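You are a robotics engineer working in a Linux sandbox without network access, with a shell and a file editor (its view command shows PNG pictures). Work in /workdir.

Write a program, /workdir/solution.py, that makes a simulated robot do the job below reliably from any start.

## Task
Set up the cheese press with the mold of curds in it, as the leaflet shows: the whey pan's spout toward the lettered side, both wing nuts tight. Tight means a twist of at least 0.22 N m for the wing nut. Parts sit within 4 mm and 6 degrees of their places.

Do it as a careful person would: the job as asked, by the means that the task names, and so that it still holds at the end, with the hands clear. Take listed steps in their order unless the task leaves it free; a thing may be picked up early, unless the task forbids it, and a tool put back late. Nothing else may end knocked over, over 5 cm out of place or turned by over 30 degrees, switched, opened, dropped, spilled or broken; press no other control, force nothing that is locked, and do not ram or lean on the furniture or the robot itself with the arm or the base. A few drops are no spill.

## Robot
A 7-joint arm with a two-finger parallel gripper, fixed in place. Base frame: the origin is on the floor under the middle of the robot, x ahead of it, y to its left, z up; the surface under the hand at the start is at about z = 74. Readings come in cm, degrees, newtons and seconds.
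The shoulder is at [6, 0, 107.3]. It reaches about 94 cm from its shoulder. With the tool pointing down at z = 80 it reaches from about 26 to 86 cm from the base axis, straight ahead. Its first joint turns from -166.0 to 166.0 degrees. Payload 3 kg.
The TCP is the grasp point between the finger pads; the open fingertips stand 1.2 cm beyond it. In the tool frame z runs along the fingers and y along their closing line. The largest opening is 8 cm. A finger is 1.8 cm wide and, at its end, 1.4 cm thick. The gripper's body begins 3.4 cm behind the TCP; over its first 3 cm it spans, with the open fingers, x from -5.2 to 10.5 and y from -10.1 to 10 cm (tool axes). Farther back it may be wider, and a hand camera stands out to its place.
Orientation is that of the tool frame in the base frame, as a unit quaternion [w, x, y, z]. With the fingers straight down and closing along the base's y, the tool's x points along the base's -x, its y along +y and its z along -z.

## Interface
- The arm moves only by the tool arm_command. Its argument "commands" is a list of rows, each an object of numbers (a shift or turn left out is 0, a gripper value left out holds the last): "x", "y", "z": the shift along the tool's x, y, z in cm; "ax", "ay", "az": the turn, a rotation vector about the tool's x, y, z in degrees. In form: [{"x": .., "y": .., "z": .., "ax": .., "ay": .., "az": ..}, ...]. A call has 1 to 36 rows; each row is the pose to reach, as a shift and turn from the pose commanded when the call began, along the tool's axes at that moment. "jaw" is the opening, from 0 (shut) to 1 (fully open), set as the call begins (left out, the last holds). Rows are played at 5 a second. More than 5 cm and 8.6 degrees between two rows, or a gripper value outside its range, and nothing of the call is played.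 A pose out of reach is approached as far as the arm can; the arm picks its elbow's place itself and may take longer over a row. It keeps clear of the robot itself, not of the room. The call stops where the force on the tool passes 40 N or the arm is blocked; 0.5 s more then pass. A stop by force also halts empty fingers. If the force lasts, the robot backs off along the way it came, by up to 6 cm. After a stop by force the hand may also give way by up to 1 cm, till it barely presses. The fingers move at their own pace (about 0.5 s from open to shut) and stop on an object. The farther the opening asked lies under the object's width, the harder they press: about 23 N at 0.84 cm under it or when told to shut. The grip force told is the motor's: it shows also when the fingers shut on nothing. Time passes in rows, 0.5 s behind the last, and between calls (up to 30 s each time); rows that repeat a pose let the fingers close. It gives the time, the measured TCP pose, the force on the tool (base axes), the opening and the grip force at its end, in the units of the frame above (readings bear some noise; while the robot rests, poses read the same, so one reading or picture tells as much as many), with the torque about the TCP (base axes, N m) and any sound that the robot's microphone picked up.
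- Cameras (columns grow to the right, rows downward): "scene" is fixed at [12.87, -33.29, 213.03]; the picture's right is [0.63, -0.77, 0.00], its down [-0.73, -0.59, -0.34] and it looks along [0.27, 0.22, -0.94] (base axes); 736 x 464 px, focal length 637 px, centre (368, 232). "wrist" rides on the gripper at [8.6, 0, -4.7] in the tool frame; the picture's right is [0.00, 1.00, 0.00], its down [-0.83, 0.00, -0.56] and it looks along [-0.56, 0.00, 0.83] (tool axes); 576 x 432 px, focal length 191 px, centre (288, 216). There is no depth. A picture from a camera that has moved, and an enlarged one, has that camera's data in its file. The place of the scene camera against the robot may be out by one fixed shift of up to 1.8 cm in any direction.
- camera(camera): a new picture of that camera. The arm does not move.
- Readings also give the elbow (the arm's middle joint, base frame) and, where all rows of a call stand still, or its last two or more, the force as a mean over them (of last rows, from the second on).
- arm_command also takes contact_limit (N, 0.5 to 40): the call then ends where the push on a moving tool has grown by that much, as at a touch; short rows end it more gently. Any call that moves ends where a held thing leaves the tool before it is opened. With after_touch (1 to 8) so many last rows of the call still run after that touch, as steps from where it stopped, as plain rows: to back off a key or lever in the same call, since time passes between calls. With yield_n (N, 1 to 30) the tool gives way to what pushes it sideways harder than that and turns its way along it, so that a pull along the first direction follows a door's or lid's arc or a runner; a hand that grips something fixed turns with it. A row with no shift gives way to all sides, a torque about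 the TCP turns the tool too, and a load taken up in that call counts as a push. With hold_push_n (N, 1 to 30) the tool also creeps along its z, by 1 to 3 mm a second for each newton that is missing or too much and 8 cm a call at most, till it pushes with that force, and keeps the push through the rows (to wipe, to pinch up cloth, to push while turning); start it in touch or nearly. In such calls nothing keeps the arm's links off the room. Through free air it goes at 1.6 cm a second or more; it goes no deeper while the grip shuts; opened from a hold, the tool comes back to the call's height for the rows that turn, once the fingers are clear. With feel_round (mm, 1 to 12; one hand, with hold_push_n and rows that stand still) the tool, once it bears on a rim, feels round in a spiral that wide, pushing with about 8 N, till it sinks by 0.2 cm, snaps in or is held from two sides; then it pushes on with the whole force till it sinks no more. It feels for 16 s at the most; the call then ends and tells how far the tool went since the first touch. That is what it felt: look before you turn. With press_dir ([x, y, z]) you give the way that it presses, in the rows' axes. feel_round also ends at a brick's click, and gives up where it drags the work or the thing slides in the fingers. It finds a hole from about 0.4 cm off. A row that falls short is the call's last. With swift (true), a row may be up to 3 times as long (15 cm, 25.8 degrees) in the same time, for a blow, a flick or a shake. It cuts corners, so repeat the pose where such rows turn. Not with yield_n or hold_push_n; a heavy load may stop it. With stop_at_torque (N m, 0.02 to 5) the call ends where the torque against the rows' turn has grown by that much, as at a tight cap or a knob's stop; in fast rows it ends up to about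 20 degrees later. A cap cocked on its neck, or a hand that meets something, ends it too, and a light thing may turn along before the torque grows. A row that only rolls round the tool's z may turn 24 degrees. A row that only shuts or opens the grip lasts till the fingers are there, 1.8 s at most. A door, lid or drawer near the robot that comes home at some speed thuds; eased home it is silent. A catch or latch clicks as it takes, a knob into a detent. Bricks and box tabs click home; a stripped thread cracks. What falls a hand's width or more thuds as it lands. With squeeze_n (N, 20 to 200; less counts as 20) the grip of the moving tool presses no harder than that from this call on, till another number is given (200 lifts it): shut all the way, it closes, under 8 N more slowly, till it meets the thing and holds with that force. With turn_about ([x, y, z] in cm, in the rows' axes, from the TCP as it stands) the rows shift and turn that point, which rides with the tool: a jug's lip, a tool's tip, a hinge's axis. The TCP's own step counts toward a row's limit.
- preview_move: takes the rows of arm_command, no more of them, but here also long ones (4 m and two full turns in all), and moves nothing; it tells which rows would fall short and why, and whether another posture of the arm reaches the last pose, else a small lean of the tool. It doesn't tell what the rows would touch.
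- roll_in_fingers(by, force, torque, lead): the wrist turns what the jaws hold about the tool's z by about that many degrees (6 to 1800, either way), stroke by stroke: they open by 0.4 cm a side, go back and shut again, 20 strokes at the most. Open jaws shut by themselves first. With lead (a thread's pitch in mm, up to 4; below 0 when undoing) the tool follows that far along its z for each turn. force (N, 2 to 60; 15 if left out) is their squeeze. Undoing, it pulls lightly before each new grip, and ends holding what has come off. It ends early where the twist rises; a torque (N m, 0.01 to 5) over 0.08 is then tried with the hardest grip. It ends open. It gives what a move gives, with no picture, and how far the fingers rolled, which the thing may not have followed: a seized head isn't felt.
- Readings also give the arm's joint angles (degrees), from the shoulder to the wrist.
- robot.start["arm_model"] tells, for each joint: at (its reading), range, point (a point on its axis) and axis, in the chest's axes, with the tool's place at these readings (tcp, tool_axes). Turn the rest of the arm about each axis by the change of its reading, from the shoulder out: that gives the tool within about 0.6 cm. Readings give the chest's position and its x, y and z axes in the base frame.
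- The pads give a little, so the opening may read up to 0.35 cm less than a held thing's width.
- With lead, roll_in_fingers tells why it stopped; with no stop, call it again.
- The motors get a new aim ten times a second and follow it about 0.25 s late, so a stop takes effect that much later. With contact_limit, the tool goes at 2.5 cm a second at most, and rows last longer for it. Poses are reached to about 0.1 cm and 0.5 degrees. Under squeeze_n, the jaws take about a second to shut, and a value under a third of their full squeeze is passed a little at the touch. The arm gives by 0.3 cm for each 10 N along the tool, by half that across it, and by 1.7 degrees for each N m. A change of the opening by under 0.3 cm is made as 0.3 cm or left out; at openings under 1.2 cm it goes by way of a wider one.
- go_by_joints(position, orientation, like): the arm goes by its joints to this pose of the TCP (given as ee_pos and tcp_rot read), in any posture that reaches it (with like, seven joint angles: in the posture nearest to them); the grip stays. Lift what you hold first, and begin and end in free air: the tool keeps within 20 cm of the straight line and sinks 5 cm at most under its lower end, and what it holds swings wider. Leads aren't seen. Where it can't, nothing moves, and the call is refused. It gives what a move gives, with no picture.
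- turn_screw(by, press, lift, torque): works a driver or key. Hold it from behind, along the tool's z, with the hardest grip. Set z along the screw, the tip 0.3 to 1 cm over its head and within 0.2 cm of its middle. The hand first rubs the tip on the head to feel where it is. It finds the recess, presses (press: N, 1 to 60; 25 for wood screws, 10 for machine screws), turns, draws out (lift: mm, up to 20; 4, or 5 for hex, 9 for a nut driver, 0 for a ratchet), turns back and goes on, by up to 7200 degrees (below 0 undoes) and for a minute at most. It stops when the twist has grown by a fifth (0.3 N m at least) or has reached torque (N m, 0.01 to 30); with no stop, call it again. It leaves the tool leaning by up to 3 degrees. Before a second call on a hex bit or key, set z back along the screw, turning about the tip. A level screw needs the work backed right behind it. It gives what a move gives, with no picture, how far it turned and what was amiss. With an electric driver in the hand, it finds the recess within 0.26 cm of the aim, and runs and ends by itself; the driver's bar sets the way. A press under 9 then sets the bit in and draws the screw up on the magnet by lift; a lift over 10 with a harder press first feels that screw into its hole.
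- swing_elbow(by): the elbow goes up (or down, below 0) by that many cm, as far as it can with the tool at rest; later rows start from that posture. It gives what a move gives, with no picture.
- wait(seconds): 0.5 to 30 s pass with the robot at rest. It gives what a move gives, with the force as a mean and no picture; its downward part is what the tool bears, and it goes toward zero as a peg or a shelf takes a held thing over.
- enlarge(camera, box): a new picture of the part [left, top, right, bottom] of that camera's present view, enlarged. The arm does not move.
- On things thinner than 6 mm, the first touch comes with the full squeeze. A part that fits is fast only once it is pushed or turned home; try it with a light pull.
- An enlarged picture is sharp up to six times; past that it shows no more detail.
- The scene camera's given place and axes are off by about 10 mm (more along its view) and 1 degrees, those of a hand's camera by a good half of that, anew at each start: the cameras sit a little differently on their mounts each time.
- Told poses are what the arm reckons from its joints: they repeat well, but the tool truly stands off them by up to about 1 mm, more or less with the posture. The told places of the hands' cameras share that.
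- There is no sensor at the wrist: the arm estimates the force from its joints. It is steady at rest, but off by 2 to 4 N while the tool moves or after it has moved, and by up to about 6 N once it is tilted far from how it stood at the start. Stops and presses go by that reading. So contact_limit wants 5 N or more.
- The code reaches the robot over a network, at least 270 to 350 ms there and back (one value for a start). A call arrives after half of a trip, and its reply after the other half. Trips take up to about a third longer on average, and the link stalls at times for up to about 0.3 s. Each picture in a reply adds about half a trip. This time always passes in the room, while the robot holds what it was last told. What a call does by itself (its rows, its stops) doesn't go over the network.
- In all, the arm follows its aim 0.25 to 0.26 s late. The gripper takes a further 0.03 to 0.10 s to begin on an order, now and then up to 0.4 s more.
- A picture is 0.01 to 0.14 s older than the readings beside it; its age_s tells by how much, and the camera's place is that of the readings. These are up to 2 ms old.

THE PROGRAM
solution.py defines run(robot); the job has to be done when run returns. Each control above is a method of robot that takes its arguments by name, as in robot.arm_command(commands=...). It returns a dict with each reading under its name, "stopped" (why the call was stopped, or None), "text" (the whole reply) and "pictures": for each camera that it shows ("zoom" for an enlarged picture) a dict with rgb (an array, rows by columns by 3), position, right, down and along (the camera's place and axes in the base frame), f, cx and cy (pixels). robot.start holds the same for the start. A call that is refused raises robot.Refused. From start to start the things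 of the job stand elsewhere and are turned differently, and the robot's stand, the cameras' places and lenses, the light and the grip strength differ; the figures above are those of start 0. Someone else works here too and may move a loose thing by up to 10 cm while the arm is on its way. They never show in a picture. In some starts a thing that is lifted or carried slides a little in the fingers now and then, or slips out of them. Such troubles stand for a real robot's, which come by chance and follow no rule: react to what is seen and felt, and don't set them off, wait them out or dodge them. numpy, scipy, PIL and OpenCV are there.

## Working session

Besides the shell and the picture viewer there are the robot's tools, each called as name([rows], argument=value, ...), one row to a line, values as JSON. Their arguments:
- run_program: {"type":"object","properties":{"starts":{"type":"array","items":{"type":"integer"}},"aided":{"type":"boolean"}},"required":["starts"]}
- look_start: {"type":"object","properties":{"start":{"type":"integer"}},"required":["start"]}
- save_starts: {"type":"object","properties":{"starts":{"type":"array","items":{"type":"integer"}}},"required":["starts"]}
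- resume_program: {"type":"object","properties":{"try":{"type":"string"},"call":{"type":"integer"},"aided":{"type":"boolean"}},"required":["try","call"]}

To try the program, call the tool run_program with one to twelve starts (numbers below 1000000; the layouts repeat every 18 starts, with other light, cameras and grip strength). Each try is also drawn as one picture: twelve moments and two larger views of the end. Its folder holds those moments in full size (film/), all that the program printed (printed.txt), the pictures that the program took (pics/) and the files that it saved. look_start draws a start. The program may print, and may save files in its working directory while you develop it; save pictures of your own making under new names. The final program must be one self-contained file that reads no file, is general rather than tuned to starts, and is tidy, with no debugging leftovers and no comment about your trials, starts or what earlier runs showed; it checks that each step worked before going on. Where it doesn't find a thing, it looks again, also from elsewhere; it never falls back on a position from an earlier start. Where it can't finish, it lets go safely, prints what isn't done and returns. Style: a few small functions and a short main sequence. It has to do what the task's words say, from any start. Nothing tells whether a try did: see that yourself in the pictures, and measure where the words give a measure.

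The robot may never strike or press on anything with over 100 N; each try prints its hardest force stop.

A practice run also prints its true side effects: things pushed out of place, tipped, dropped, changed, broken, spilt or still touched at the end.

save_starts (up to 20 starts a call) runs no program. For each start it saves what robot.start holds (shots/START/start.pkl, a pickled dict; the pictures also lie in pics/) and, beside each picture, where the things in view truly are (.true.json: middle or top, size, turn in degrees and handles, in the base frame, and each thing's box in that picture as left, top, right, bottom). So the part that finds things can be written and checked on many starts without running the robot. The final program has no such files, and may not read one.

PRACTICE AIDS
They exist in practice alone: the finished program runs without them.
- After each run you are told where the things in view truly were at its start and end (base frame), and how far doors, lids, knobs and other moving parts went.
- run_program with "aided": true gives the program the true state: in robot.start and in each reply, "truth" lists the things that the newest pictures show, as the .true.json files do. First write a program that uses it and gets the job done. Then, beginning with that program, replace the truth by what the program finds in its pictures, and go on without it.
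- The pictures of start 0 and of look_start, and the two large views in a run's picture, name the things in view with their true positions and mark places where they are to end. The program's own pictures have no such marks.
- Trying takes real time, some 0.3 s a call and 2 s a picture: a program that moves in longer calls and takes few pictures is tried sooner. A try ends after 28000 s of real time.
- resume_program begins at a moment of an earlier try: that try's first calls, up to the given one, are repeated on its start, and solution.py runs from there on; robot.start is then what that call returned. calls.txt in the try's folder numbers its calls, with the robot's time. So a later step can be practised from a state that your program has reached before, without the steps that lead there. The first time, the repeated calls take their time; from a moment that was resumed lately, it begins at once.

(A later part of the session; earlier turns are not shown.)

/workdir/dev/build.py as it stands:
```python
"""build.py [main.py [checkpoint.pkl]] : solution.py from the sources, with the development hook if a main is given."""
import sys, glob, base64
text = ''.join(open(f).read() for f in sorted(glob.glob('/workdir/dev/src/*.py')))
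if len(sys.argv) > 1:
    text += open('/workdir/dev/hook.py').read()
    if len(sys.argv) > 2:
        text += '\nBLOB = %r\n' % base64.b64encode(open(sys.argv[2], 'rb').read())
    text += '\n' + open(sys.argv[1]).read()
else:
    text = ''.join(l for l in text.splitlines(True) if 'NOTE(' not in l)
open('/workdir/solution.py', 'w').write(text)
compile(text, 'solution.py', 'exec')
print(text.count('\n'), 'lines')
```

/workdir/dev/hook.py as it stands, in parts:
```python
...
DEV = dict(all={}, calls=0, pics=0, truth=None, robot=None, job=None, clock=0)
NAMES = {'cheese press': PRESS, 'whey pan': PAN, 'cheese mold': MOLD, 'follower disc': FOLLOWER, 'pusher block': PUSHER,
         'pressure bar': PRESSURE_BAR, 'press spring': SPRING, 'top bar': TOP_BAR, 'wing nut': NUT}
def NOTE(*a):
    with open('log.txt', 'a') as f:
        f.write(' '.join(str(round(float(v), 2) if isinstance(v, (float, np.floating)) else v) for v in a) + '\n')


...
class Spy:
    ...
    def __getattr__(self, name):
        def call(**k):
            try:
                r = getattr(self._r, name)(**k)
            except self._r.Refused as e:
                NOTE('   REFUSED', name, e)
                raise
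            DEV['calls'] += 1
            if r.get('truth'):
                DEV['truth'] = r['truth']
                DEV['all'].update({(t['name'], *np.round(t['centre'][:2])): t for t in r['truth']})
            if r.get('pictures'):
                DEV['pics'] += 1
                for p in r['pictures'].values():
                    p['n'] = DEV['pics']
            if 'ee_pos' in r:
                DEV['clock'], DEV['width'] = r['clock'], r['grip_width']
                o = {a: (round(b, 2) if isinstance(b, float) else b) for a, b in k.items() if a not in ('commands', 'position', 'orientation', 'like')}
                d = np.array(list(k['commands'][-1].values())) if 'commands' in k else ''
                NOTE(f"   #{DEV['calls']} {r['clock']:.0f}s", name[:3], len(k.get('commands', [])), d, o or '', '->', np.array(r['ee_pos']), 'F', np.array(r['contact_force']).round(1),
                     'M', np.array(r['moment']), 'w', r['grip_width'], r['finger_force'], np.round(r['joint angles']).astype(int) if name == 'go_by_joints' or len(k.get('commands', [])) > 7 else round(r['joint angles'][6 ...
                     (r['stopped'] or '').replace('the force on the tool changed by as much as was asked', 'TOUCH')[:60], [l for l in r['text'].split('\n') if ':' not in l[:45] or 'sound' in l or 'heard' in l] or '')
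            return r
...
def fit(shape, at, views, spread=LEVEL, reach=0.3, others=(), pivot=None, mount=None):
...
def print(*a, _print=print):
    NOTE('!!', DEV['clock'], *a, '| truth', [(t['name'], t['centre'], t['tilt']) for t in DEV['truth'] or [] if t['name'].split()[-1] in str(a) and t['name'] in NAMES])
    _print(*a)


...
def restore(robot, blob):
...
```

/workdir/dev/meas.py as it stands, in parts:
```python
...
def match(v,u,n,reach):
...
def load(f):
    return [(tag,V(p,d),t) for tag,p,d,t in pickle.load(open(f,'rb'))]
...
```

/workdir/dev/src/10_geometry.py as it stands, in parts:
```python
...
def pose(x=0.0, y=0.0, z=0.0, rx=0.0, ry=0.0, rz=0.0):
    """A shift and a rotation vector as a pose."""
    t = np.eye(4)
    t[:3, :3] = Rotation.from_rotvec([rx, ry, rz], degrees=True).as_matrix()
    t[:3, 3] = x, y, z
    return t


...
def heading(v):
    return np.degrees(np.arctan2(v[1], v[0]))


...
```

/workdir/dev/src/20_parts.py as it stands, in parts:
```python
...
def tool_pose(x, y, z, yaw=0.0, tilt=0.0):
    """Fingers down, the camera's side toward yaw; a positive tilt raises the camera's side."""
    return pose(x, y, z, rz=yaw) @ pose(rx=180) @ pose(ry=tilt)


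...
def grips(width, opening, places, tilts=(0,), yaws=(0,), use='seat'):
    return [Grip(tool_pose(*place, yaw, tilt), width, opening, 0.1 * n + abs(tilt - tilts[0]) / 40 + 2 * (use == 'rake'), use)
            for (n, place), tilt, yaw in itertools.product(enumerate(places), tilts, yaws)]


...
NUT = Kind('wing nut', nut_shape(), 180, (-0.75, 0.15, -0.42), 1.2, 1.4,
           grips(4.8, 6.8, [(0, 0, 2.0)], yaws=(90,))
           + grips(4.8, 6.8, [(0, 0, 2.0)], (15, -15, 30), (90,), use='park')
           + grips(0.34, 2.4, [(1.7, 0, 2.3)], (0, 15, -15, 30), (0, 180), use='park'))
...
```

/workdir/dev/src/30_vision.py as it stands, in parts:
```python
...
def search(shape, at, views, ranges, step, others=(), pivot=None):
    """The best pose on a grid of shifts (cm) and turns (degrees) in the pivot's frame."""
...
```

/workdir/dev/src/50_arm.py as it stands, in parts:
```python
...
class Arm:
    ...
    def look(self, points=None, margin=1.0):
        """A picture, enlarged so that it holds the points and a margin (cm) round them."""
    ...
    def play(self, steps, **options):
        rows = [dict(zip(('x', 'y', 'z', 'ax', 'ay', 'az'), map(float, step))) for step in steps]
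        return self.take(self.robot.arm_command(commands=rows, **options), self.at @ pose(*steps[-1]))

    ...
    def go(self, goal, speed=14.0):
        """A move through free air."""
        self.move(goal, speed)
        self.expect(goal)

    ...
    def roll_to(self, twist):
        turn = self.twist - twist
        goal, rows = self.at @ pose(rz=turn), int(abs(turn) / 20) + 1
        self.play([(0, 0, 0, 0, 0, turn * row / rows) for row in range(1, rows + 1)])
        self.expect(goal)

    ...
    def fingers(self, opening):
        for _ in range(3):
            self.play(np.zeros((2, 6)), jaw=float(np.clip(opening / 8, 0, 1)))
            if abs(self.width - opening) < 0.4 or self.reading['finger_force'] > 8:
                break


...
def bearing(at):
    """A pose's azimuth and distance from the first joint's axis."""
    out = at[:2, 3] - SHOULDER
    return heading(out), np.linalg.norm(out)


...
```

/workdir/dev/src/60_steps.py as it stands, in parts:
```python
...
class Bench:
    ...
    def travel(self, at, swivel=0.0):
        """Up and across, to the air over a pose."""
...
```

```bash
cd /workdir/runs && python3 -c "
import pickle
for t in pickle.load(open('022_start29/truth_end.pkl','rb')):
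    if t['name'] in ('wing nut','top bar'): print(t)
"; grep checkpoint 022_start29/log.txt 022_start28/log.txt | tail -17 | cut -c1-100; for s in 28 29 35; do echo == $s; grep 'stop_at' 022_start$s/log.txt | sed -E 's/.*#([0-9]+) .*arm ([0-9]+) \[.* ([0-9.]+) *\] \{.*F (\[[^]]*\]) M (\[[^]]*\]) w ([0-9.]+) [0-9.]+ (\[[^]]*\]|-?[0-9]+) *(.*)/\1 \2 \3 F\4 M\5 w\6 \8/' | cut -c1-120 | tail -22; done
```

```text
{'name': 'top bar', 'centre': [45.2, 50.9, 94.9], 'size': [23.6, 3.0, 1.6], 'yaw': 36.0, 'tilt': 0, 'foot_top_z': [94.1, 95.8]}
{'name': 'wing nut', 'centre': [52.7, 56.5, 96.9], 'size': [4.8, 2.2, 2.4], 'yaw': 89.0, 'tilt': 0, 'foot_top_z': [95.7, 98.1]}
{'name': 'wing nut', 'centre': [37.4, 45.3, 96.9], 'size': [4.8, 2.2, 2.4], 'yaw': 115.0, 'tilt': 0, 'foot_top_z': [95.7, 98.1]}
022_start29/log.txt:== checkpoint install9 call 315 clock 506.7 real 523
022_start29/log.txt:== checkpoint run_down9 call 357 clock 598.4 real 642
022_start29/log.txt:== checkpoint install10 call 385 clock 643.5 real 689
022_start29/log.txt:== checkpoint run_down10 call 433 clock 741.9 real 816
022_start28/log.txt:== checkpoint find_parts0 call 53 clock 72.1 real 151
022_start28/log.txt:== checkpoint install1 call 76 clock 136.0 real 200
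022_start28/log.txt:== checkpoint install2 call 101 clock 176.5 real 244
022_start28/log.txt:== checkpoint install3 call 126 clock 219.5 real 286
022_start28/log.txt:== checkpoint install4 call 151 clock 273.1 real 331
022_start28/log.txt:== checkpoint install5 call 176 clock 322.9 real 375
022_start28/log.txt:== checkpoint install6 call 199 clock 360.3 real 411
022_start28/log.txt:== checkpoint install7 call 222 clock 397.7 real 450
022_start28/log.txt:== checkpoint install8 call 248 clock 448.4 real 496
022_start28/log.txt:== checkpoint install9 call 275 clock 498.6 real 542
022_start28/log.txt:== checkpoint run_down9 call 329 clock 612.2 real 692
022_start28/log.txt:== checkpoint install10 call 355 clock 654.5 real 735
022_start28/log.txt:== checkpoint run_down10 call 403 clock 755.0 real 867
== 28
310 17 180. F[-5.6  0.   1.2] M[-0.02 -0.23 -0.02] w4.65 
316 17 180. F[-4.6 -2.6  1.4] M[0.41 0.06 0.03] w4.65 
322 17 180. F[-7.2 -0.1  1.9] M[ 0.24 -0.12  0.08] w4.67 
328 17 180. F[-2.  -0.1  0.2] M[ 0.22  0.04 -0.05] w4.67 
354 17 180. F[-4.4 -0.8  2.8] M[ 0.3  -0.08 -0.04] w4.65 
360 18 192. F[-1.8  0.4  0.5] M[ 0.23 -0.05  0.08] w4.67 
366 17 180. F[-0.5 -2.6 -0.3] M[ 0.35 -0.03 -0.08] w4.65 
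372 17 180. F[-2.3 -0.5  0. ] M[ 0.29 -0.06 -0.04] w4.65 
378 17 180. F[-3.3  0.   0.7] M[ 0.21 -0.07  0.06] w4.67 
384 17 180. F[-2.   0.4 -1.2] M[0.21 0.01 0.04] w4.65 
390 17 180. F[-2.7 -1.2 -0.2] M[ 0.39 -0.1   0.05] w4.65 
396 16 168. F[-3.8  1.4  0.2] M[ 0.03 -0.13 -0.04] w4.65 
402 17 180. F[-2.7 -1.2 -1.2] M[ 0.37 -0.17 -0.01] w4.65 
408 36 170. F[-3.5  0.1 -0.5] M[ 0.27 -0.06  0.17] w4.65 
419 36 170. F[-5.  -2.5  0.1] M[ 0.45 -0.06  0.05] w4.65 
425 36 170. F[-5.7 -1.6 -1.2] M[ 0.1  -0.13  0.  ] w4.65 
436 36 170. F[-2.1 -0.3  0.2] M[ 0.23 -0.05  0.05] w4.65 
442 36 170. F[-3.9 -3.4 -0.2] M[0.28 0.02 0.02] w4.65 
453 36 170. F[-2.6 -5.1  0.2] M[ 0.22 -0.04  0.12] w4.65 
459 8 30. F[ 3.2 -8.7  2. ] M[ 0.29 -0.25 -0.03] w1.56 stopped in row 8: the held thing left the tool; the commande 
471 9 35. F[ 0.2 -2.3 -0.4] M[0.21 0.01 0.09] w4.65 
477 36 170. F[-1.9 -1.4  1.6] M[ 0.26 -0.29 -0.03] w1.63 stopped in row 31: the held thing left the tool; the command 
== 29
384 17 180. F[-4.3 -7.2  0.2] M[0.48 0.27 0.25] w4.64 
390 18 192. F[-5.1 -3.3 -0.1] M[0.15 0.   0.22] w4.64 
396 16 168. F[-3.6 -4.1  0.3] M[-0.3  -0.17  0.04] w4.64 
402 17 180. F[-0.2 -3.2 -0.6] M[0.01 0.07 0.  ] w4.64 
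408 17 180. F[-5.1 -5.2 -0.4] M[-0.03 -0.11 -0.04] w4.64 
414 17 180. F[-4.9 -4.6  0.4] M[0.01 0.12 0.1 ] w4.64 
420 17 180. F[-3.8 -6.   2.3] M[-0.08  0.13  0.05] w4.64 
426 17 180. F[-3.8 -6.4  0. ] M[0.34 0.07 0.05] w4.64 
432 17 180. F[-4.5 -5.2  0.9] M[ 0.01 -0.26  0.07] w4.64 
438 36 170. F[-5.6 -5.2  1.1] M[-0.06 -0.09  0.25] w4.64 
450 36 170. F[-5.6 -6.1  0.7] M[-0.13 -0.23  0.09] w4.64 
456 36 170. F[-3.1 -2.6 -0.6] M[-0.2  -0.21  0.09] w4.64 
467 36 170. F[-4.4 -6.2  0.8] M[ 0.03 -0.08  0.2 ] w4.64 
473 36 170. F[-2.5 -6.5  0.8] M[0.   0.35 0.14] w4.64 
484 36 170. F[-3. -3.  0.] M[-0.14 -0.31  0.05] w4.64 
490 8 30. F[ 0.4 -0.7 -1.3] M[0.07 0.05 0.2 ] w4.64 
501 8 30. F[ 0.2 -0.4 -0.8] M[ 0.04 -0.12  0.08] w4.64 
507 36 170. F[-0.1 -0.9 -0.1] M[ 0.01 -0.12  0.11] w4.64 stopped in row 14: the torque grew by the amount asked; the  
518 36 170. F[-5.3 -6.5  0. ] M[0.11 0.1  0.23] w4.64 
524 36 170. F[-2.4 -4.5  1.5] M[0.31 0.13 0.12] w4.61 stopped in row 11: the torque grew by the amount asked; the  
536 24 110. F[-0.4  0.  -0.4] M[ 0.02 -0.11  0.15] w4.64 stopped in row 20: the torque grew by the amount asked; the  
542 36 170. F[-0.9 -0.7 -0.9] M[-0.21 -0.15  0.03] w4.64 stopped in row 7: the torque grew by the amount asked; the c 
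== 35
332 17 180. F[-4.1  0.6  1.5] M[ 0.2  -0.07  0.06] w4.66 
338 17 180. F[-0.3  0.6  0.9] M[-0.16  0.12  0.08] w4.66 
374 17 180. F[2.9 2.2 0.5] M[0.45 0.02 0.04] w4.66 
380 18 192. F[-2.7  0.5  1.7] M[0.21 0.12 0.06] w4.66 
386 17 180. F[-4.9  2.8  0.8] M[ 0.04 -0.11  0.08] w4.66 
392 16 168. F[-3.6 -0.6  2.6] M[0.15 0.22 0.04] w4.66 
398 17 180. F[-2.3  0.6  1.6] M[0.14 0.19 0.07] w4.66 
404 17 180. F[-4.2 -1.7  2.2] M[-0.06  0.09  0.02] w4.66 
410 17 180. F[-5.3 -1.5  1.6] M[ 0.04  0.06 -0.04] w4.66 
416 17 180. F[-3.8 -1.4  2.4] M[0.06 0.13 0.05] w4.66 
422 17 180. F[-6.2 -0.7  1.8] M[0.1  0.14 0.02] w4.66 
428 36 170. F[-4.6 -1.3  2.3] M[ 0.1   0.08 -0.05] w4.66 
440 36 170. F[-3.4 -0.5  1. ] M[0.03 0.13 0.04] w4.66 
446 36 170. F[-2.   0.3  0.2] M[0.17 0.12 0.09] w4.66 
457 36 170. F[-1.6 -0.8  0.7] M[0.06 0.34 0.05] w4.66 
463 36 170. F[-0.8  0.2  2.9] M[-0.01 -0.08 -0.07] w4.66 
474 36 170. F[-2.3  2.9  0.9] M[-0.08  0.1   0.13] w4.66 
480 8 30. F[-1.5  0.9 -0.2] M[ 0.   -0.08 -0.04] w4.66 stopped in row 3: the torque grew by the amount asked; the c 
491 8 30. F[ 0.6 -0.2 -1.3] M[0.09 0.19 0.05] w4.66 
497 36 170. F[0.8 0.7 1.8] M[-0.25  0.22  0.  ] w4.66 stopped in row 3: the torque grew by the amount asked; the c 
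508 8 30. F[ 0.3 -1.3  0.6] M[ 0.15  0.15 -0.12] w4.66 stopped in row 3: the torque grew by the amount asked; the c 
514 36 170. F[-0.7 -1.5  1.7] M[ 0.01  0.1  -0.14] w4.66 stopped in row 3: the torque grew by the amount asked; the c 
```

```bash
cd /workdir/runs && cat > ../dev/tq.py <<'E'
import re,sys
for run in sys.argv[1:]:
    L=[l for l in open(f'/workdir/runs/{run}/log.txt') if l.startswith('   #')]
    def FM(l): return [[float(v) for v in re.search(k+r' \[([^]]*)\]',l).group(1).split()] for k in ' F',] if 0 else [[float(v) for v in re.search(k+r' \[([^]]*)\]',l).group(1).split()] for k in (' F',' M')]
    print('==',run)
    for i,l in enumerate(L[:-1]):
        if 'stop_at' in l:
            (f0,m0),(f1,m1),(f2,m2)=FM(L[i-1]),FM(l),FM(L[i+1])
            x=re.search(r'-> \[ *([-0-9.]+)',l).group(1)
            print(l.split()[0],'x',x,'turn',re.search(r'([0-9.]+) *\] \{',l).group(1),'dF',[round(a-b,1) for a,b in zip(f1,f2)],'dMz %.2f'%(m1[2]-m2[2]),'base %.2f %.2f'%(m0[2],m2[2]),(re.search(r'stopped in row \d+: .{10}',l) or [''])[0])
E
sed -i 's/^    def FM(l).*/    def FM(l): return [[float(v) for v in re.search(k+r" \\[([^]]*)\\]",l).group(1).split()] for k in (" F"," M")]/' ../dev/tq.py; for s in 28 29 35; do python3 ../dev/tq.py 022_start$s | tail -17; done
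```

```text
#360 x 56.64 turn 192. dF [-1.1, 0.8, 0.5] dMz -0.02 base -0.01 0.10 
#366 x 56.67 turn 180. dF [-0.1, 0.0, -0.1] dMz -0.02 base 0.01 -0.06 
#372 x 56.63 turn 180. dF [-0.9, 1.5, 0.0] dMz 0.03 base -0.02 -0.07 
#378 x 56.62 turn 180. dF [-1.6, 2.0, 0.2] dMz 0.00 base 0.10 0.06 
#384 x 56.6 turn 180. dF [-1.4, 2.3, -0.3] dMz -0.03 base -0.01 0.07 
#390 x 56.57 turn 180. dF [-0.5, 1.2, 1.0] dMz 0.00 base -0.02 0.05 
#396 x 56.62 turn 168. dF [-2.2, 2.4, 0.6] dMz -0.02 base 0.01 -0.02 
#402 x 56.63 turn 180. dF [-2.2, 1.9, -0.1] dMz -0.05 base 0.13 0.04 
#408 x 56.6 turn 170. dF [-1.8, 1.4, 0.0] dMz 0.05 base -0.08 0.12 
#419 x 61.85 turn 170. dF [-4.8, -0.5, 0.5] dMz 0.01 base 0.10 0.04 
#425 x 61.89 turn 170. dF [-5.0, 0.2, 0.6] dMz 0.01 base -0.05 -0.01 
#436 x 56.61 turn 170. dF [-2.1, 1.6, 0.5] dMz 0.02 base 0.05 0.03 
#442 x 56.61 turn 170. dF [-4.3, -0.3, 0.5] dMz -0.03 base 0.06 0.05 
#453 x 61.9 turn 170. dF [-2.1, -2.6, 0.0] dMz 0.10 base 0.09 0.02 
#459 x 61.97 turn 30. dF [5.1, -6.7, 2.8] dMz -0.08 base 0.04 0.05 stopped in row 8: the held t
#471 x 56.8 turn 35. dF [0.0, 0.6, 0.1] dMz 0.11 base 0.02 -0.02 
#477 x 56.86 turn 170. dF [0.3, 0.4, 2.8] dMz -0.15 base 0.10 0.12 stopped in row 31: the held t
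#414 x 37.21 turn 180. dF [-5.3, -4.6, 1.3] dMz 0.03 base 0.07 0.07 
#420 x 37.2 turn 180. dF [-5.1, -5.4, 1.7] dMz 0.02 base 0.17 0.03 
#426 x 37.16 turn 180. dF [-4.7, -5.2, 1.1] dMz -0.01 base 0.12 0.06 
#432 x 37.2 turn 180. dF [-5.2, -4.0, 1.6] dMz 0.00 base 0.10 0.07 
#438 x 37.18 turn 170. dF [-4.4, -5.1, 1.3] dMz 0.02 base 0.12 0.23 
#450 x 52.52 turn 170. dF [-6.1, -4.8, 0.6] dMz 0.05 base 0.08 0.04 
#456 x 52.52 turn 170. dF [-3.3, -2.5, 0.0] dMz -0.01 base 0.02 0.10 
#467 x 37.2 turn 170. dF [-4.6, -4.8, 0.6] dMz -0.01 base 0.24 0.21 
#473 x 37.22 turn 170. dF [-3.3, -6.6, 1.4] dMz 0.03 base -0.02 0.11 
#484 x 52.53 turn 170. dF [-2.4, -1.7, 0.4] dMz 0.02 base 0.16 0.03 
#490 x 52.46 turn 30. dF [-0.4, 0.4, 0.0] dMz -0.03 base -0.01 0.23 
#501 x 37.15 turn 30. dF [-0.1, 0.2, 0.0] dMz -0.03 base 0.10 0.11 
#507 x 37.33 turn 170. dF [0.3, -0.6, 0.1] dMz -0.05 base 0.00 0.16 stopped in row 14: the torque
#518 x 52.48 turn 170. dF [-5.1, -6.7, 0.7] dMz 0.01 base 0.05 0.22 
#524 x 52.52 turn 170. dF [-3.5, -3.3, 0.8] dMz 0.06 base 0.11 0.06 stopped in row 11: the torque
#536 x 37.21 turn 110. dF [-0.8, 0.4, 0.0] dMz 0.03 base 0.20 0.12 stopped in row 20: the torque
#542 x 37.38 turn 170. dF [0.0, -0.2, 0.1] dMz -0.15 base 0.06 0.18 stopped in row 7: the torque
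#392 x 44.75 turn 168. dF [-5.0, 0.0, 1.2] dMz 0.00 base 0.04 0.04 
#398 x 44.79 turn 180. dF [-3.1, 1.4, 0.1] dMz 0.03 base -0.02 0.04 
#404 x 44.77 turn 180. dF [-5.3, -0.7, 1.4] dMz 0.02 base 0.06 0.00 
#410 x 44.78 turn 180. dF [-5.5, -0.6, 1.1] dMz 0.02 base 0.15 -0.06 
#416 x 44.77 turn 180. dF [-6.3, -1.4, 1.4] dMz -0.01 base 0.12 0.06 
#422 x 44.81 turn 180. dF [-5.8, -0.8, 0.8] dMz -0.03 base -0.05 0.05 
#428 x 44.82 turn 170. dF [-5.1, -0.4, 0.9] dMz 0.02 base 0.03 -0.07 
#440 x 45.31 turn 170. dF [-4.3, -0.2, 1.8] dMz 0.03 base -0.08 0.01 
#446 x 45.29 turn 170. dF [-2.8, 1.2, 1.0] dMz 0.00 base 0.04 0.09 
#457 x 44.86 turn 170. dF [-4.7, 0.2, 1.0] dMz 0.01 base 0.07 0.04 
#463 x 44.86 turn 170. dF [-0.7, 0.9, 0.7] dMz 0.05 base 0.00 -0.12 
#474 x 45.33 turn 170. dF [-2.8, 2.1, 1.0] dMz 0.13 base 0.08 0.00 
#480 x 45.29 turn 30. dF [-0.5, 0.4, 0.1] dMz -0.10 base 0.06 0.06 stopped in row 3: the torque
#491 x 44.84 turn 30. dF [-0.1, 0.2, 0.3] dMz 0.12 base 0.01 -0.07 
#497 x 44.9 turn 170. dF [0.1, 0.1, 0.2] dMz -0.07 base -0.09 0.07 stopped in row 3: the torque
#508 x 45.27 turn 30. dF [-0.1, 0.1, 0.0] dMz -0.08 base -0.09 -0.04 stopped in row 3: the torque
#514 x 45.36 turn 170. dF [-0.8, -0.4, 0.1] dMz -0.11 base -0.02 -0.03 stopped in row 3: the torque
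```

```bash
cd /workdir && cat > dev/main7.py <<'E'
def main(robot):
    job = restore(robot, BLOB)
    arm = job.arm
    nuts = [t for t in job.things if t.kind is NUT][::-1]
    nuts.sort(key=lambda nut: np.linalg.norm(nut.at[:2, 3] - arm.at[:2, 3]))
    for rnd, nut in enumerate((nuts + nuts[::-1]) * 4):
        if np.linalg.norm(arm.at[:2, 3] - nut.at[:2, 3]) > 1:
            job.travel(tool_pose(*nut.at[:3, 3], bearing(nut.at)[0] + 270))
            arm.fingers(7)
            arm.go(pose(*(nut.at @ NUT.grips[0].at - arm.at)[:3, 3]) @ arm.at, 6)
        arm.roll_to(120)
        view = arm.look(nut.points)
        at = search(NUT.shape, nut.at, [view], [0.2, 0.2, 0.1, 0, 0, 90], 0.1)
        nut.at, q = fit(NUT.shape, at, [view], [0.1, 0.1, 0.1, 0, 0, 5], 0.2)
        arm.roll_to((heading(nut.at[:2, 0]) - bearing(nut.at)[0] - 40 + 10) % 180 - 10)
        arm.go(pose(*(nut.at @ NUT.grips[0].at - arm.at)[:3, 3]) @ arm.at, 4)
        y0 = heading(nut.at[:2, 0])
        for part in range(3):
            arm.fingers(3.0)
            m0 = arm.reading['moment'][2]
            out = []
            for k in range(4):
                stopped = arm.play([(0, 0, 0, 0, 0, a) for a in (5, 10, 15, 20, 20)], stop_at_torque=0.9)
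                out.append((round(arm.reading['moment'][2] - m0, 2), arm.width, 'S' if stopped else ''))
                if stopped: break
            m1, f1 = arm.reading['moment'][2], arm.reading['contact_force']
            arm.fingers(7)
            dm, df = m1 - arm.reading['moment'][2], np.subtract(f1, arm.reading['contact_force'])
            arm.look(nut.points)
            ts = sorted([t for t in DEV['truth'] if t['name'] == 'wing nut'], key=lambda t: np.linalg.norm(np.subtract(t['centre'][:2], nut.at[:2, 3])))
            NOTE('TQ', rnd, round(nut.at[0, 3]), out, 'dM', dm, 'dF', df, 'true', ts[0]['yaw'], ts[0]['foot_top_z'], [(t['yaw'], t['tilt']) for t in DEV['truth'] if t['name'] in ('cheese press', 'top bar')])
            if stopped or arm.twist < -20: break
            arm.play([(0, 0, 0, 0, 0, -20)])
E
python3 dev/build.py dev/main7.py runs/022_start29/cp_run_down10.pkl
```

```text
1419 lines
```

resume_program(try="022_start29", call=433, aided=true)

```text
start 29: the program ran to its end; ended at 1210 s after 305 calls; force stops 0; side effects: curd nut is still touched; picture: runs/023_start29/film.png
truly, at the start (base frame, cm): cheese press middle [45.1, 50.7, 85.5], turned -144.0 degrees; whey pan middle [18.3, 58.5, 75.0], turned -101.0 degrees; cheese mold middle [52.6, 31.4, 78.1], turned -147.0 degrees; follower disc middle [60.8, 9.2, 75.6], turned -36.0 degrees; pusher block middle [8.8, 71.7, 76.2], turned 66.0 degrees; pressure bar middle [21.3, 78.8, 74.9], turned -48.0 degrees; press spring middle [66.6, 23.9, 75.7], turned 178.0 degrees; press spring middle [63.1, 42.5, 75.7], turned 119.0 degrees; top bar middle [34.4, 75.4, 74.8], turned -49.0 degrees; wing nut middle [33.5, 64.7, 75.2], turned 8.0 degrees; wing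 nut middle [68.4, 46.5, 75.2], turned 140.0 degrees
truly, at the end (base frame, cm): cheese press middle [45.3, 53.3, 85.5], turned -168.0 degrees; whey pan middle [45.0, 55.2, 78.4], turned -168.0 degrees; cheese mold middle [45.3, 53.5, 81.8], turned -137.0 degrees; follower disc middle [45.3, 53.5, 84.8], turned -23.0 degrees; pusher block middle [45.3, 53.4, 86.7], turned 3.0 degrees; pressure bar middle [45.3, 53.5, 89.8], turned 12.0 degrees; press spring middle [36.0, 51.5, 92.4], turned -170.0 degrees; press spring middle [54.5, 55.5, 92.4], turned 102.0 degrees; top bar middle [45.4, 53.5, 94.9], turned 12.0 degrees; wing nut middle [54.6, 55.6, 96.9], turned 8.0 degrees; wing nut middle [36.0, 51.6, 96.9], turned 145.0 degrees
```

```bash
cd /workdir/runs; grep 'TQ\|heard' 023_start29/log.txt | cut -c1-220
```

```text
TQ 0 37 [(-0.02, 3.07, ''), (-0.01, 3.07, ''), (-0.12, 3.01, ''), (-0.05, 3.01, '')] dM 0.01 dF [-0.6  0.2  0. ] true 51.0 [95.9, 98.3] [(-144.0, 0), (36.0, 0)]
TQ 1 53 [(-0.1, 3.04, ''), (-0.05, 3.01, ''), (-0.11, 3.04, ''), (0.09, 3.04, '')] dM 0.06 dF [-1.   1.7  0.1] true 49.0 [96.0, 98.4] [(-144.0, 0), (36.0, 0)]
TQ 2 53 [(0.06, 3.07, ''), (0.19, 3.1, ''), (0.17, 3.04, ''), (0.25, 3.04, '')] dM 0.02 dF [-0.1  0.   0. ] true -19.0 [96.0, 98.4] [(-144.0, 0), (36.0, 0)]
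TQ 2 53 [(-0.04, 3.04, ''), (0.0, 3.01, ''), (0.0, 3.01, ''), (0.16, 3.01, '')] dM 0.01 dF [-0.2  0.1  0. ] true -79.0 [95.9, 98.3] [(-144.0, 0), (36.0, 0)]
TQ 2 53 [(-0.07, 3.01, ''), (0.1, 3.01, ''), (-0.05, 3.01, ''), (-0.08, 3.01, '')] dM 0.01 dF [-0.3  0.   0. ] true -139.0 [95.9, 98.3] [(-144.0, 0), (36.0, 0)]
TQ 3 37 [(-0.17, 3.01, ''), (-0.11, 3.01, ''), (-0.16, 3.01, ''), (-0.12, 3.01, '')] dM 0.03 dF [-0.2  0.2 -0.1] true -16.0 [95.9, 98.3] [(-144.0, 0), (36.0, 0)]
TQ 3 37 [(-0.13, 3.01, ''), (-0.11, 3.01, ''), (0.14, 3.01, ''), (0.0, 3.01, '')] dM 0.06 dF [-0.5 -0.4 -0.2] true -76.0 [95.9, 98.3] [(-144.0, 0), (36.0, 0)]
TQ 3 37 [(-0.02, 3.01, ''), (0.0, 3.01, ''), (-0.02, 3.04, ''), (0.05, 3.01, '')] dM 0.03 dF [-0.6  0.7  0. ] true -138.0 [95.8, 98.2] [(-144.0, 0), (36.0, 0)]
TQ 4 37 [(-0.15, 3.04, ''), (-0.04, 3.04, ''), (-0.11, 3.04, ''), (0.05, 3.04, '')] dM 0.03 dF [ 0.1 -0.4 -0.1] true 154.0 [95.8, 98.2] [(-144.0, 0), (36.0, 0)]
TQ 4 37 [(0.13, 3.04, ''), (0.13, 3.04, ''), (0.06, 3.04, ''), (0.08, 3.04, '')] dM 0.04 dF [-1.8 -0.7 -0.1] true 92.0 [95.8, 98.2] [(-144.0, 0), (36.0, 0)]
TQ 4 37 [(0.06, 3.04, ''), (-0.04, 3.07, ''), (0.02, 3.04, ''), (-0.16, 3.04, '')] dM -0.03 dF [-1.2  0.9  0. ] true 33.0 [95.8, 98.2] [(-144.0, 0), (36.0, 0)]
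TQ 5 53 [(0.01, 3.07, ''), (-0.07, 3.1, ''), (0.03, 3.01, ''), (0.04, 3.04, '')] dM 0.07 dF [-0.3  0.5 -0.1] true 153.0 [95.9, 98.3] [(-144.0, 0), (36.0, 0)]
TQ 5 53 [(0.01, 3.04, ''), (0.21, 3.04, ''), (0.07, 3.04, ''), (0.19, 3.04, '')] dM 0.03 dF [-0.2 -0.3  0.1] true 93.0 [95.9, 98.3] [(-144.0, 0), (36.0, 0)]
TQ 5 53 [(-0.12, 3.04, ''), (-0.17, 3.04, ''), (-0.2, 3.04, ''), (-0.07, 3.04, '')] dM 0.01 dF [0.1 0.  0.2] true 34.0 [95.8, 98.2] [(-144.0, 0), (36.0, 0)]
TQ 6 53 [(0.06, 3.04, ''), (-0.15, 2.98, ''), (0.0, 2.98, ''), (-0.02, 2.98, '')] dM 0.01 dF [ 0.3 -0.4 -0.1] true -35.0 [95.8, 98.2] [(-144.0, 0), (36.0, 0)]
TQ 6 53 [(0.0, 2.98, ''), (0.15, 2.98, ''), (0.13, 2.98, ''), (0.03, 2.98, '')] dM 0.01 dF [-0.1 -0.1  0.1] true -95.0 [95.8, 98.2] [(-144.0, 0), (36.0, 0)]
TQ 6 53 [(0.0, 2.98, ''), (0.05, 2.98, ''), (-0.01, 2.98, ''), (0.02, 2.98, '')] dM 0.08 dF [-0.2 -0.1  0. ] true -154.0 [95.8, 98.2] [(-144.0, 0), (36.0, 0)]
TQ 7 37 [(0.07, 3.01, ''), (0.15, 2.98, ''), (0.02, 3.01, ''), (0.28, 3.01, '')] dM 0.05 dF [ 0.1 -0.2 -0.1] true -34.0 [95.8, 98.2] [(-144.0, 0), (36.0, 0)]
TQ 7 37 [(-0.09, 3.01, ''), (-0.05, 3.01, ''), (0.02, 3.04, ''), (-0.03, 3.04, '')] dM 0.05 dF [-2.5 -2.1  0.9] true -94.0 [95.7, 98.1] [(-144.0, 0), (36.0, 0)]
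TQ 8 37 [(-0.09, 2.75, ''), (-0.05, 2.75, ''), (-0.03, 2.75, ''), (0.01, 2.75, '')] dM 0.19 dF [-1.8  2.4 -1. ] true -164.0 [95.7, 98.1] [(-144.0, 0), (36.0, 0)]
TQ 9 52 [(0.21, 2.78, ''), (0.26, 3.14, ''), (0.09, 3.14, ''), (0.14, 3.14, '')] dM 0.07 dF [-0.1  0.   0.1] true 139.0 [95.8, 98.2] [(-144.0, 0), (36.0, 0)]
TQ 9 52 [(0.11, 3.1, ''), (0.12, 3.14, ''), (0.22, 3.17, ''), (0.24, 3.17, '')] dM 0.1 dF [-0.3  0.  -0.1] true 80.0 [95.7, 98.1] [(-144.0, 0), (36.0, 0)]
TQ 10 53 [(0.01, 2.98, ''), (0.04, 3.01, ''), (0.16, 3.01, ''), (0.3, 2.94, 'S')] dM 0.36 dF [ 0.9 -2.4  0.7] true 30.0 [95.7, 98.1] [(-146.0, 0), (34.0, 0)]
TQ 11 37 [(0.18, 3.01, ''), (0.21, 3.04, ''), (0.29, 3.04, ''), (0.03, 2.72, 'S')] dM 0.13 dF [ 1.  -0.6  0. ] true 146.0 [95.7, 98.1] [(-151.0, 0), (29.0, 0)]
TQ 12 37 [(0.38, 2.91, 'S')] dM 0.33 dF [ 1.8  1.  -0.3] true 144.0 [95.7, 98.1] [(-153.0, 0), (27.0, 0)]
TQ 13 53 [(0.05, 3.14, ''), (-0.03, 3.14, ''), (0.14, 3.1, ''), (0.04, 2.82, 'S')] dM 0.3 dF [-3.9 -9.   0.6] true 18.0 [95.7, 98.1] [(-157.0, 0), (22.0, 0)]
TQ 14 52 [(0.15, 3.07, ''), (0.26, 3.04, ''), (0.18, 3.1, 'S')] dM 0.06 dF [-2.8 -7.8  1.9] true 13.0 [95.7, 98.1] [(-162.0, 0), (18.0, 0)]
TQ 15 37 [(0.15, 2.98, ''), (0.36, 2.98, ''), (0.33, 2.94, ''), (0.27, 2.88, '')] dM 0.21 dF [-14.5  -4.6   6.1] true 145.0 [95.7, 98.1] [(-168.0, 0), (12.0, 0)]
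```

```bash
cd /workdir/runs && n=$(grep -n 'TQ 9' 023_start29/log.txt | tail -1 | cut -d: -f1); sed -n "$n,+50p" 023_start29/log.txt | grep -v 'TQ\|enl' | sed -E 's/\[ *0\. +0\. +0\. +0\. +0\. +/[/; s/ +/ /g' | cut -c1-200
```

```text
 #230 1103s arm 8 [-144.55] -> [52.6 56.55 97.73] F [-0.3 -0.5 -0.4] M [-0.04 -0.12 -0.04] w 6.94 0.0 [ 47 39 4 76 -3 65 -118] 
 fit p34 wing nut q 0.9 at [52.52 56.64 95.7 ] tilt 0.0 moved [ 0.01 -0.03 0.06 0. 0. 0.18] err [-0.18 0.14 0. ] -0.2 true tilt 0
 #232 1106s arm 3 [-49.19] -> [52.57 56.54 97.68] F [-0.3 -1.3 -1.9] M [ 0.1 -0.19 0.03] w 6.94 0.2 -165 
 #233 1106s arm 1 [ 0.02 0.04 0.09 -0. -0. -0. ] -> [52.6 56.53 97.62] F [-0.2 -1.9 -1.8] M [ 0.23 -0.03 0.15] w 6.94 0.1 -165 
 #234 1108s arm 2 [0.] {'jaw': 0.38} -> [52.6 56.53 97.63] F [-0.4 -1.9 -1.8] M [ 0.24 -0.05 0.15] w 2.94 0.1 -165 
 #235 1110s arm 5 [20.] {'stop_at_torque': 0.9} -> [52.55 56.53 97.61] F [-2.8 -1.2 -1.1] M [0.1 0.03 0.16] w 2.98 1.3 -146 
 #236 1112s arm 5 [20.] {'stop_at_torque': 0.9} -> [52.54 56.55 97.58] F [-3.9 -0.4 -1. ] M [-0.05 -0.06 0.19] w 3.01 2.4 -128 
 #237 1113s arm 5 [20.] {'stop_at_torque': 0.9} -> [52.54 56.56 97.57] F [-4.5 -1.2 -1.1] M [-0.02 -0.26 0.31] w 3.01 2.7 -109 
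 #238 1114s arm 5 [20.] {'stop_at_torque': 0.9} -> [52.7 56.45 97.56] F [ 0.2 -3.8 -1.7] M [ 0.05 -0.19 0.45] w 2.94 10.6 -107 stopped in row 3: the torque grew by the amount asked; the c 
 #239 1116s arm 2 [0.] {'jaw': 0.88} -> [52.62 56.59 97.64] F [-0.7 -1.4 -2.4] M [-0.03 -0.05 0.09] w 6.94 0.1 -106 
 #241 1118s arm 3 [ 0.01 -0.01 -6.09 0. 0. -0. ] -> [ 52.55 56.59 103.7 ] F [-1.2 -0.4 -1.2] M [-0.01 -0.1 -0.12] w 6.94 0.1 -106 
 #242 1120s arm 8 [-9.71 16.37 -0.02 -0.07 -0.06 11.82] -> [ 37.33 45.24 103.65] F [ 0.6 0.8 -1.5] M [0.05 0.18 0.15] w 6.94 0.1 [ 51 2 4 121 0 57 -90] 
 #243 1122s arm 2 [0.] {'jaw': 0.88} -> [ 37.36 45.25 103.65] F [ 0.5 0.8 -1.1] M [0.06 0.18 0.14] w 6.94 0.2 -90 
 #244 1124s arm 6 [-0. -0. 6.04 -0. 0. -0. ] -> [37.33 45.28 97.6 ] F [ 1.1 0.3 -0.8] M [0.01 0.02 0.2 ] w 6.94 0.1 -90 
 #245 1125s arm 2 [-30.] -> [37.29 45.28 97.63] F [ 1.4 -0.6 -0.3] M [0.12 0.11 0.13] w 6.94 0.1 -120 
 fit p36 wing nut q 0.42 at [36.95 45.53 95.65] tilt 0.0 moved [-0.09 -0. 0.03 0. 0. -0.46] err [-0.15 -0.07 -0.05] 6.2 true tilt 0
 #247 1126s arm 1 [15.29] -> [37.31 45.28 97.65] F [ 1. -0.6 -1.3] M [-0.02 0.08 0.06] w 6.94 0.1 -104 
 #248 1128s arm 1 [-0.27 -0.06 0.02 -0. -0. -0. ] -> [37.08 45.45 97.62] F [ 1. -0.8 -1.6] M [-0.03 0.05 0.12] w 6.94 0.1 -104 
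 #249 1129s arm 2 [0.] {'jaw': 0.38} -> [37.07 45.44 97.6 ] F [ 0.9 -1. -1.8] M [-0.02 0.04 0.08] w 2.94 0.0 -104 
 #250 1131s arm 5 [20.] {'stop_at_torque': 0.9} -> [36.95 45.63 97.61] F [-1.3 3.9 -1.7] M [0.28 0.08 0.26] w 3.01 2.3 -84 
 #251 1132s arm 5 [20.] {'stop_at_torque': 0.9} -> [36.94 45.64 97.61] F [-1. 2.1 -0.7] M [0.14 0.14 0.29] w 3.04 3.3 -65 
 #252 1134s arm 5 [20.] {'stop_at_torque': 0.9} -> [36.94 45.64 97.61] F [-1.1 2. -1.2] M [0.18 0. 0.37] w 3.04 3.7 -45 
 #253 1136s arm 5 [20.] {'stop_at_torque': 0.9} -> [37.01 45.61 97.6 ] F [ 1.2 -1.6 -1.1] M [ 0.1 -0.01 0.11] w 2.72 1.8 -42 stopped in row 3: the torque grew by the amount asked; the c 
 #254 1137s arm 2 [0.] {'jaw': 0.88} -> [37.01 45.61 97.6 ] F [ 0.2 -1. -1.1] M [ 0.17 0.01 -0.02] w 7.01 0.1 -41 
 #256 1139s arm 4 [-79.1] -> [37.01 45.61 97.6 ] F [-0.6 -0.9 -2.1] M [-0.01 -0.11 0.18] w 7.01 0.0 -120 
 fit p38 wing nut q 0.84 at [36.96 45.71 95.66] tilt 0.0 moved [ 0.06 0.03 0.02 0. 0. -0.65] err [-0.14 0.11 -0.04] 0.1 true tilt 0
 #258 1141s arm 4 [69.95] -> [36.98 45.62 97.6 ] F [-0.2 -2. 0.1] M [0.1 0. 0.03] w 7.01 0.1 -49 
 #259 1142s arm 1 [ 0.03 -0.07 0.01 0. 0. 0. ] -> [37.04 45.57 97.59] F [-0.1 -2.2 -0.1] M [0.08 0. 0.14] w 7.01 0.0 -50 
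 #260 1144s arm 2 [0.] {'jaw': 0.38} -> [37.04 45.57 97.6 ] F [-0.1 -2.2 0. ] M [0.08 0.01 0.13] w 3.01 0.0 -50 
 #261 1146s arm 5 [20.] {'stop_at_torque': 0.9} -> [37.04 45.67 97.63] F [ 1.4 0. -0.8] M [0.03 0. 0.51] w 2.91 8.6 -36 stopped in row 5: the torque grew by the amount asked; the c 
 #262 1147s arm 2 [0.] {'jaw': 0.88} -> [36.96 45.63 97.62] F [-0.4 -1. -0.5] M [ 0.17 -0.03 0.18] w 7.04 0.0 -35 
 #264 1149s arm 3 [-0.01 0.01 -6.11 0. 0. 0. ] -> [ 36.97 45.54 103.72] F [-0.4 -1.4 -1.3] M [-0.03 -0.09 0.08] w 7.04 0.0 -36 
 #265 1152s arm 11 [-10.45 -15.95 -0. 0.07 0.15 -49.03] -> [ 52.74 56.47 103.8 ] F [-0.7 -1.9 -0.9] M [ 0.1 -0.19 0.17] w 7.04 0.0 [ 43 37 11 71 -7 73 -87] 
 #266 1153s go_ 0 -> [ 52.66 56.5 103.67] F [ 0. -1.3 -1.4] M [-0.02 -0.09 0.08] w 7.04 0.0 [ 49 36 2 71 -1 73 -89] 
 #267 1154s arm 2 [0.] {'jaw': 0.88} -> [ 52.64 56.51 103.68] F [-0.2 -1.2 -1.1] M [ 0. -0.13 0.04] w 7.04 0.1 -89 
 #268 1156s arm 6 [ 0. 0. 6.05 0. 0. -0. ] -> [52.66 56.51 97.59] F [ 0.1 -1.9 0. ] M [ 0.21 -0.15 0.27] w 7.04 0.1 -89 
 #269 1158s arm 2 [-30.] -> [52.61 56.54 97.66] F [-0.1 -0.6 -1.4] M [-0.03 -0.15 0.03] w 7.04 0.1 -117 
 fit p40 wing nut q 0.13 at [52.51 56.47 95.59] tilt 0.0 moved [ 0.04 -0.01 -0.01 0. 0. -1.08] err [-1.49 2.17 -0.11] 53.3 true tilt 0
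 #271 1160s arm 3 [-45.84] -> [52.62 56.49 97.65] F [-0.8 0.2 -1.1] M [-0.04 -0.08 0.17] w 7.04 0.0 -161 
 #272 1161s arm 1 [-0.11 0.07 0.12 0. -0. -0. ] -> [52.56 56.43 97.54] F [-0.7 0.1 -0.5] M [0.08 0.14 0.21] w 7.04 0.0 -161 
 #273 1162s arm 2 [0.] {'jaw': 0.38} -> [53.06 56.05 97.88] F [ 5.9 -5.9 3.9] M [-0.2 -0.14 0.13] w 3.14 4.9 -161 
 #274 1164s arm 5 [20.] {'stop_at_torque': 0.9} -> [52.95 56.03 97.73] F [ 3.3 -8.8 2.5] M [ 0.11 -0.12 0.18] w 3.14 3.7 -142 
 #275 1166s arm 5 [20.] {'stop_at_torque': 0.9} -> [52.83 56.03 97.65] F [ 2. -7.8 1.8] M [-0.01 -0.12 0.1 ] w 3.14 3.1 -123 
 #276 1168s arm 5 [20.] {'stop_at_torque': 0.9} -> [53. 56.03 97.72] F [ 3.9 -8. 1.7] M [-0.01 0.08 0.27] w 3.1 2.4 -104 
 #277 1169s arm 5 [20.] {'stop_at_torque': 0.9} -> [53.14 55.63 97.63] F [ -3.1 -10.3 -1.5] M [ 0.06 -0.06 0.17] w 2.82 4.5 -96 stopped in row 4: the torque grew by the amount asked; the c 
 #278 1171s arm 2 [0.] {'jaw': 0.88} -> [53.12 55.62 97.62] F [ 0.8 -1.3 -2.1] M [ 0.14 0.04 -0.13] w 6.98 0.0 -95 
```

```bash
cd /workdir/runs && for s in 28 29 30 31 32 33 34 35; do echo == $s $(sed -n '1,/checkpoint find_parts/p' 022_start$s/log.txt | grep 'FIND' | awk '{ if ($NF=="NONE" || ($NF>0.5 && $2!="leaflet" && $2!="press")) print $2,$3,$NF}'); grep '^> reach\|^seat\|^> park\|^> rake' 022_start$s/log.txt | sed 's/> reach //; s/seat cost//; s/ sw 0//' | awk '{ if ($1=="seat") printf "(%s) ", $NF; else printf "%s; ", $0 }' | cut -c1-520; echo; done
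python3 - <<'E'
import re,glob
for f in sorted(glob.glob('/workdir/runs/022*/log.txt')):
    for l in open(f):
        m=re.match(r' fit p(\d+) (.*) q ([\d.]+) at \[(.*)\] tilt ([\d.]+) moved .* err \[(.*)\] (\S+) true tilt (\d+)',l)
        if m and 2<int(m[8])<80: print(f[18:25],l.strip()[:170])
E
```

```text
== 28
whey pan g18  0.7; (-0.0) mold g1  0.1; (0.07) follower disc g2  0.4; (0.01) pusher block g6  1.6; (0.09) pressure bar g1  0.7; (0.03) spring g0  0.0; (-0.3) spring g2  0.3; (-0.3) top bar g1  1.1 sw -25; (-0.04) wing nut g0  0.2; (-0.01) wing nut g0  0.2; (-0.01) 

== 29
whey pan g24  1.3; whey pan g24  1.3; (0.08) mold g0  0.0; mold g0  0.0; (0.01) follower disc g0  0.0; (-0.04) pusher block g0  0.0; (-0.3) pressure bar g1  1.1 sw -25; (-0.01) spring g0  0.0; (-0.3) spring g0  0.0; (-0.3) top bar g1  0.7; (-0.3) wing nut g0  0.1; (0.04) wing nut g0  0.4 sw 25; (0.03) 

== 30 spring [54.64 0.62
whey pan g24  1.2; (0.02) mold g0  0.0; (0.04) follower disc g0  0.0; follower disc g0  0.0; (0.04) pusher block g0  0.0; (0.04) pressure bar g0  0.2; (-0.3) pressure bar g0  0.2; pressure bar g0  0.2; pressure bar g0  0.2; pressure bar g0  0.2; pressure bar g0  0.2; pressure bar g0  0.2; 

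== 31 mold NONE NONE
whey pan g19  0.7; (-0.03) mold g1  0.1; (0.08) follower disc g0  0.1; (0.04) pusher block g0  0.0; (-0.03) pressure bar g0  0.2; (-0.3) pressure bar g23 park cost 9.0 sw 25; pressure bar g25 park cost 11.1; pressure bar g25 park cost 11.9; pressure bar g25 park cost 12.1; pressure bar g25 park cost 12.1; pressure bar g25 park cost 12.2; 

== 32 spring NONE NONE
whey pan g24  1.1; whey pan g24  1.1; (0.06) mold g0  0.0; (0.1) follower disc g0  0.0; (0.01) pusher block g0  0.0; (0.04) pressure bar g0  0.1; pressure bar g0  0.1; pressure bar g0  0.1; (-0.3) 

== 33
whey pan g18  0.6; (-0.04) mold g1  0.1; (0.1) follower disc g0  0.1; (0.03) pusher block g0  0.0; (0.02) pressure bar g0  0.4; (-0.3) 

== 34
whey pan g24  1.3; (-0.08) mold g0  0.0; (0.05) follower disc g0  0.0; (-0.02) pusher block g0  0.0; (-0.01) 

== 35
whey pan g7  0.4; (0.01) mold g1  0.1; (0.08) follower disc g0  0.1; (0.01) pusher block g0  0.0; (0.03) pressure bar g1  0.8; (-0.05) spring g0  0.0; (-0.3) spring g0  0.0; (-0.3) top bar g0  0.2; (-0.05) wing nut g0  0.1; wing nut g0  0.2; (-0.06) wing nut g0  0.2; (0.01) 

start29 fit p138 wing nut q 0.86 at [ 37.06  45.44 102.91] tilt 2.57 moved [ 0.02  0.02  0.09  2.37 -0.3  -0.99] err [-0.24  0.14  0.11] 0.6 true tilt 4
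start29 fit p138 wing nut q 0.9 at [ 37.08  45.43 102.91] tilt 3.23 moved [-0.01  0.02 -0.05  3.09  3.29 -1.58] err [-0.22  0.13  0.11] 1.2 true tilt 4
start29 fit p142 wing nut q 0.95 at [37.02 45.45 99.13] tilt 6.05 moved [ 0.    0.    0.01  1.34  0.09 -0.38] err [-0.28  0.25  0.23] 1.0 true tilt 6
start29 fit p142 wing nut q 0.93 at [37.02 45.46 99.12] tilt 6.14 moved [-0.01  0.    0.02  1.44  0.25 -0.43] err [-0.28  0.26  0.22] 1.0 true tilt 6
```

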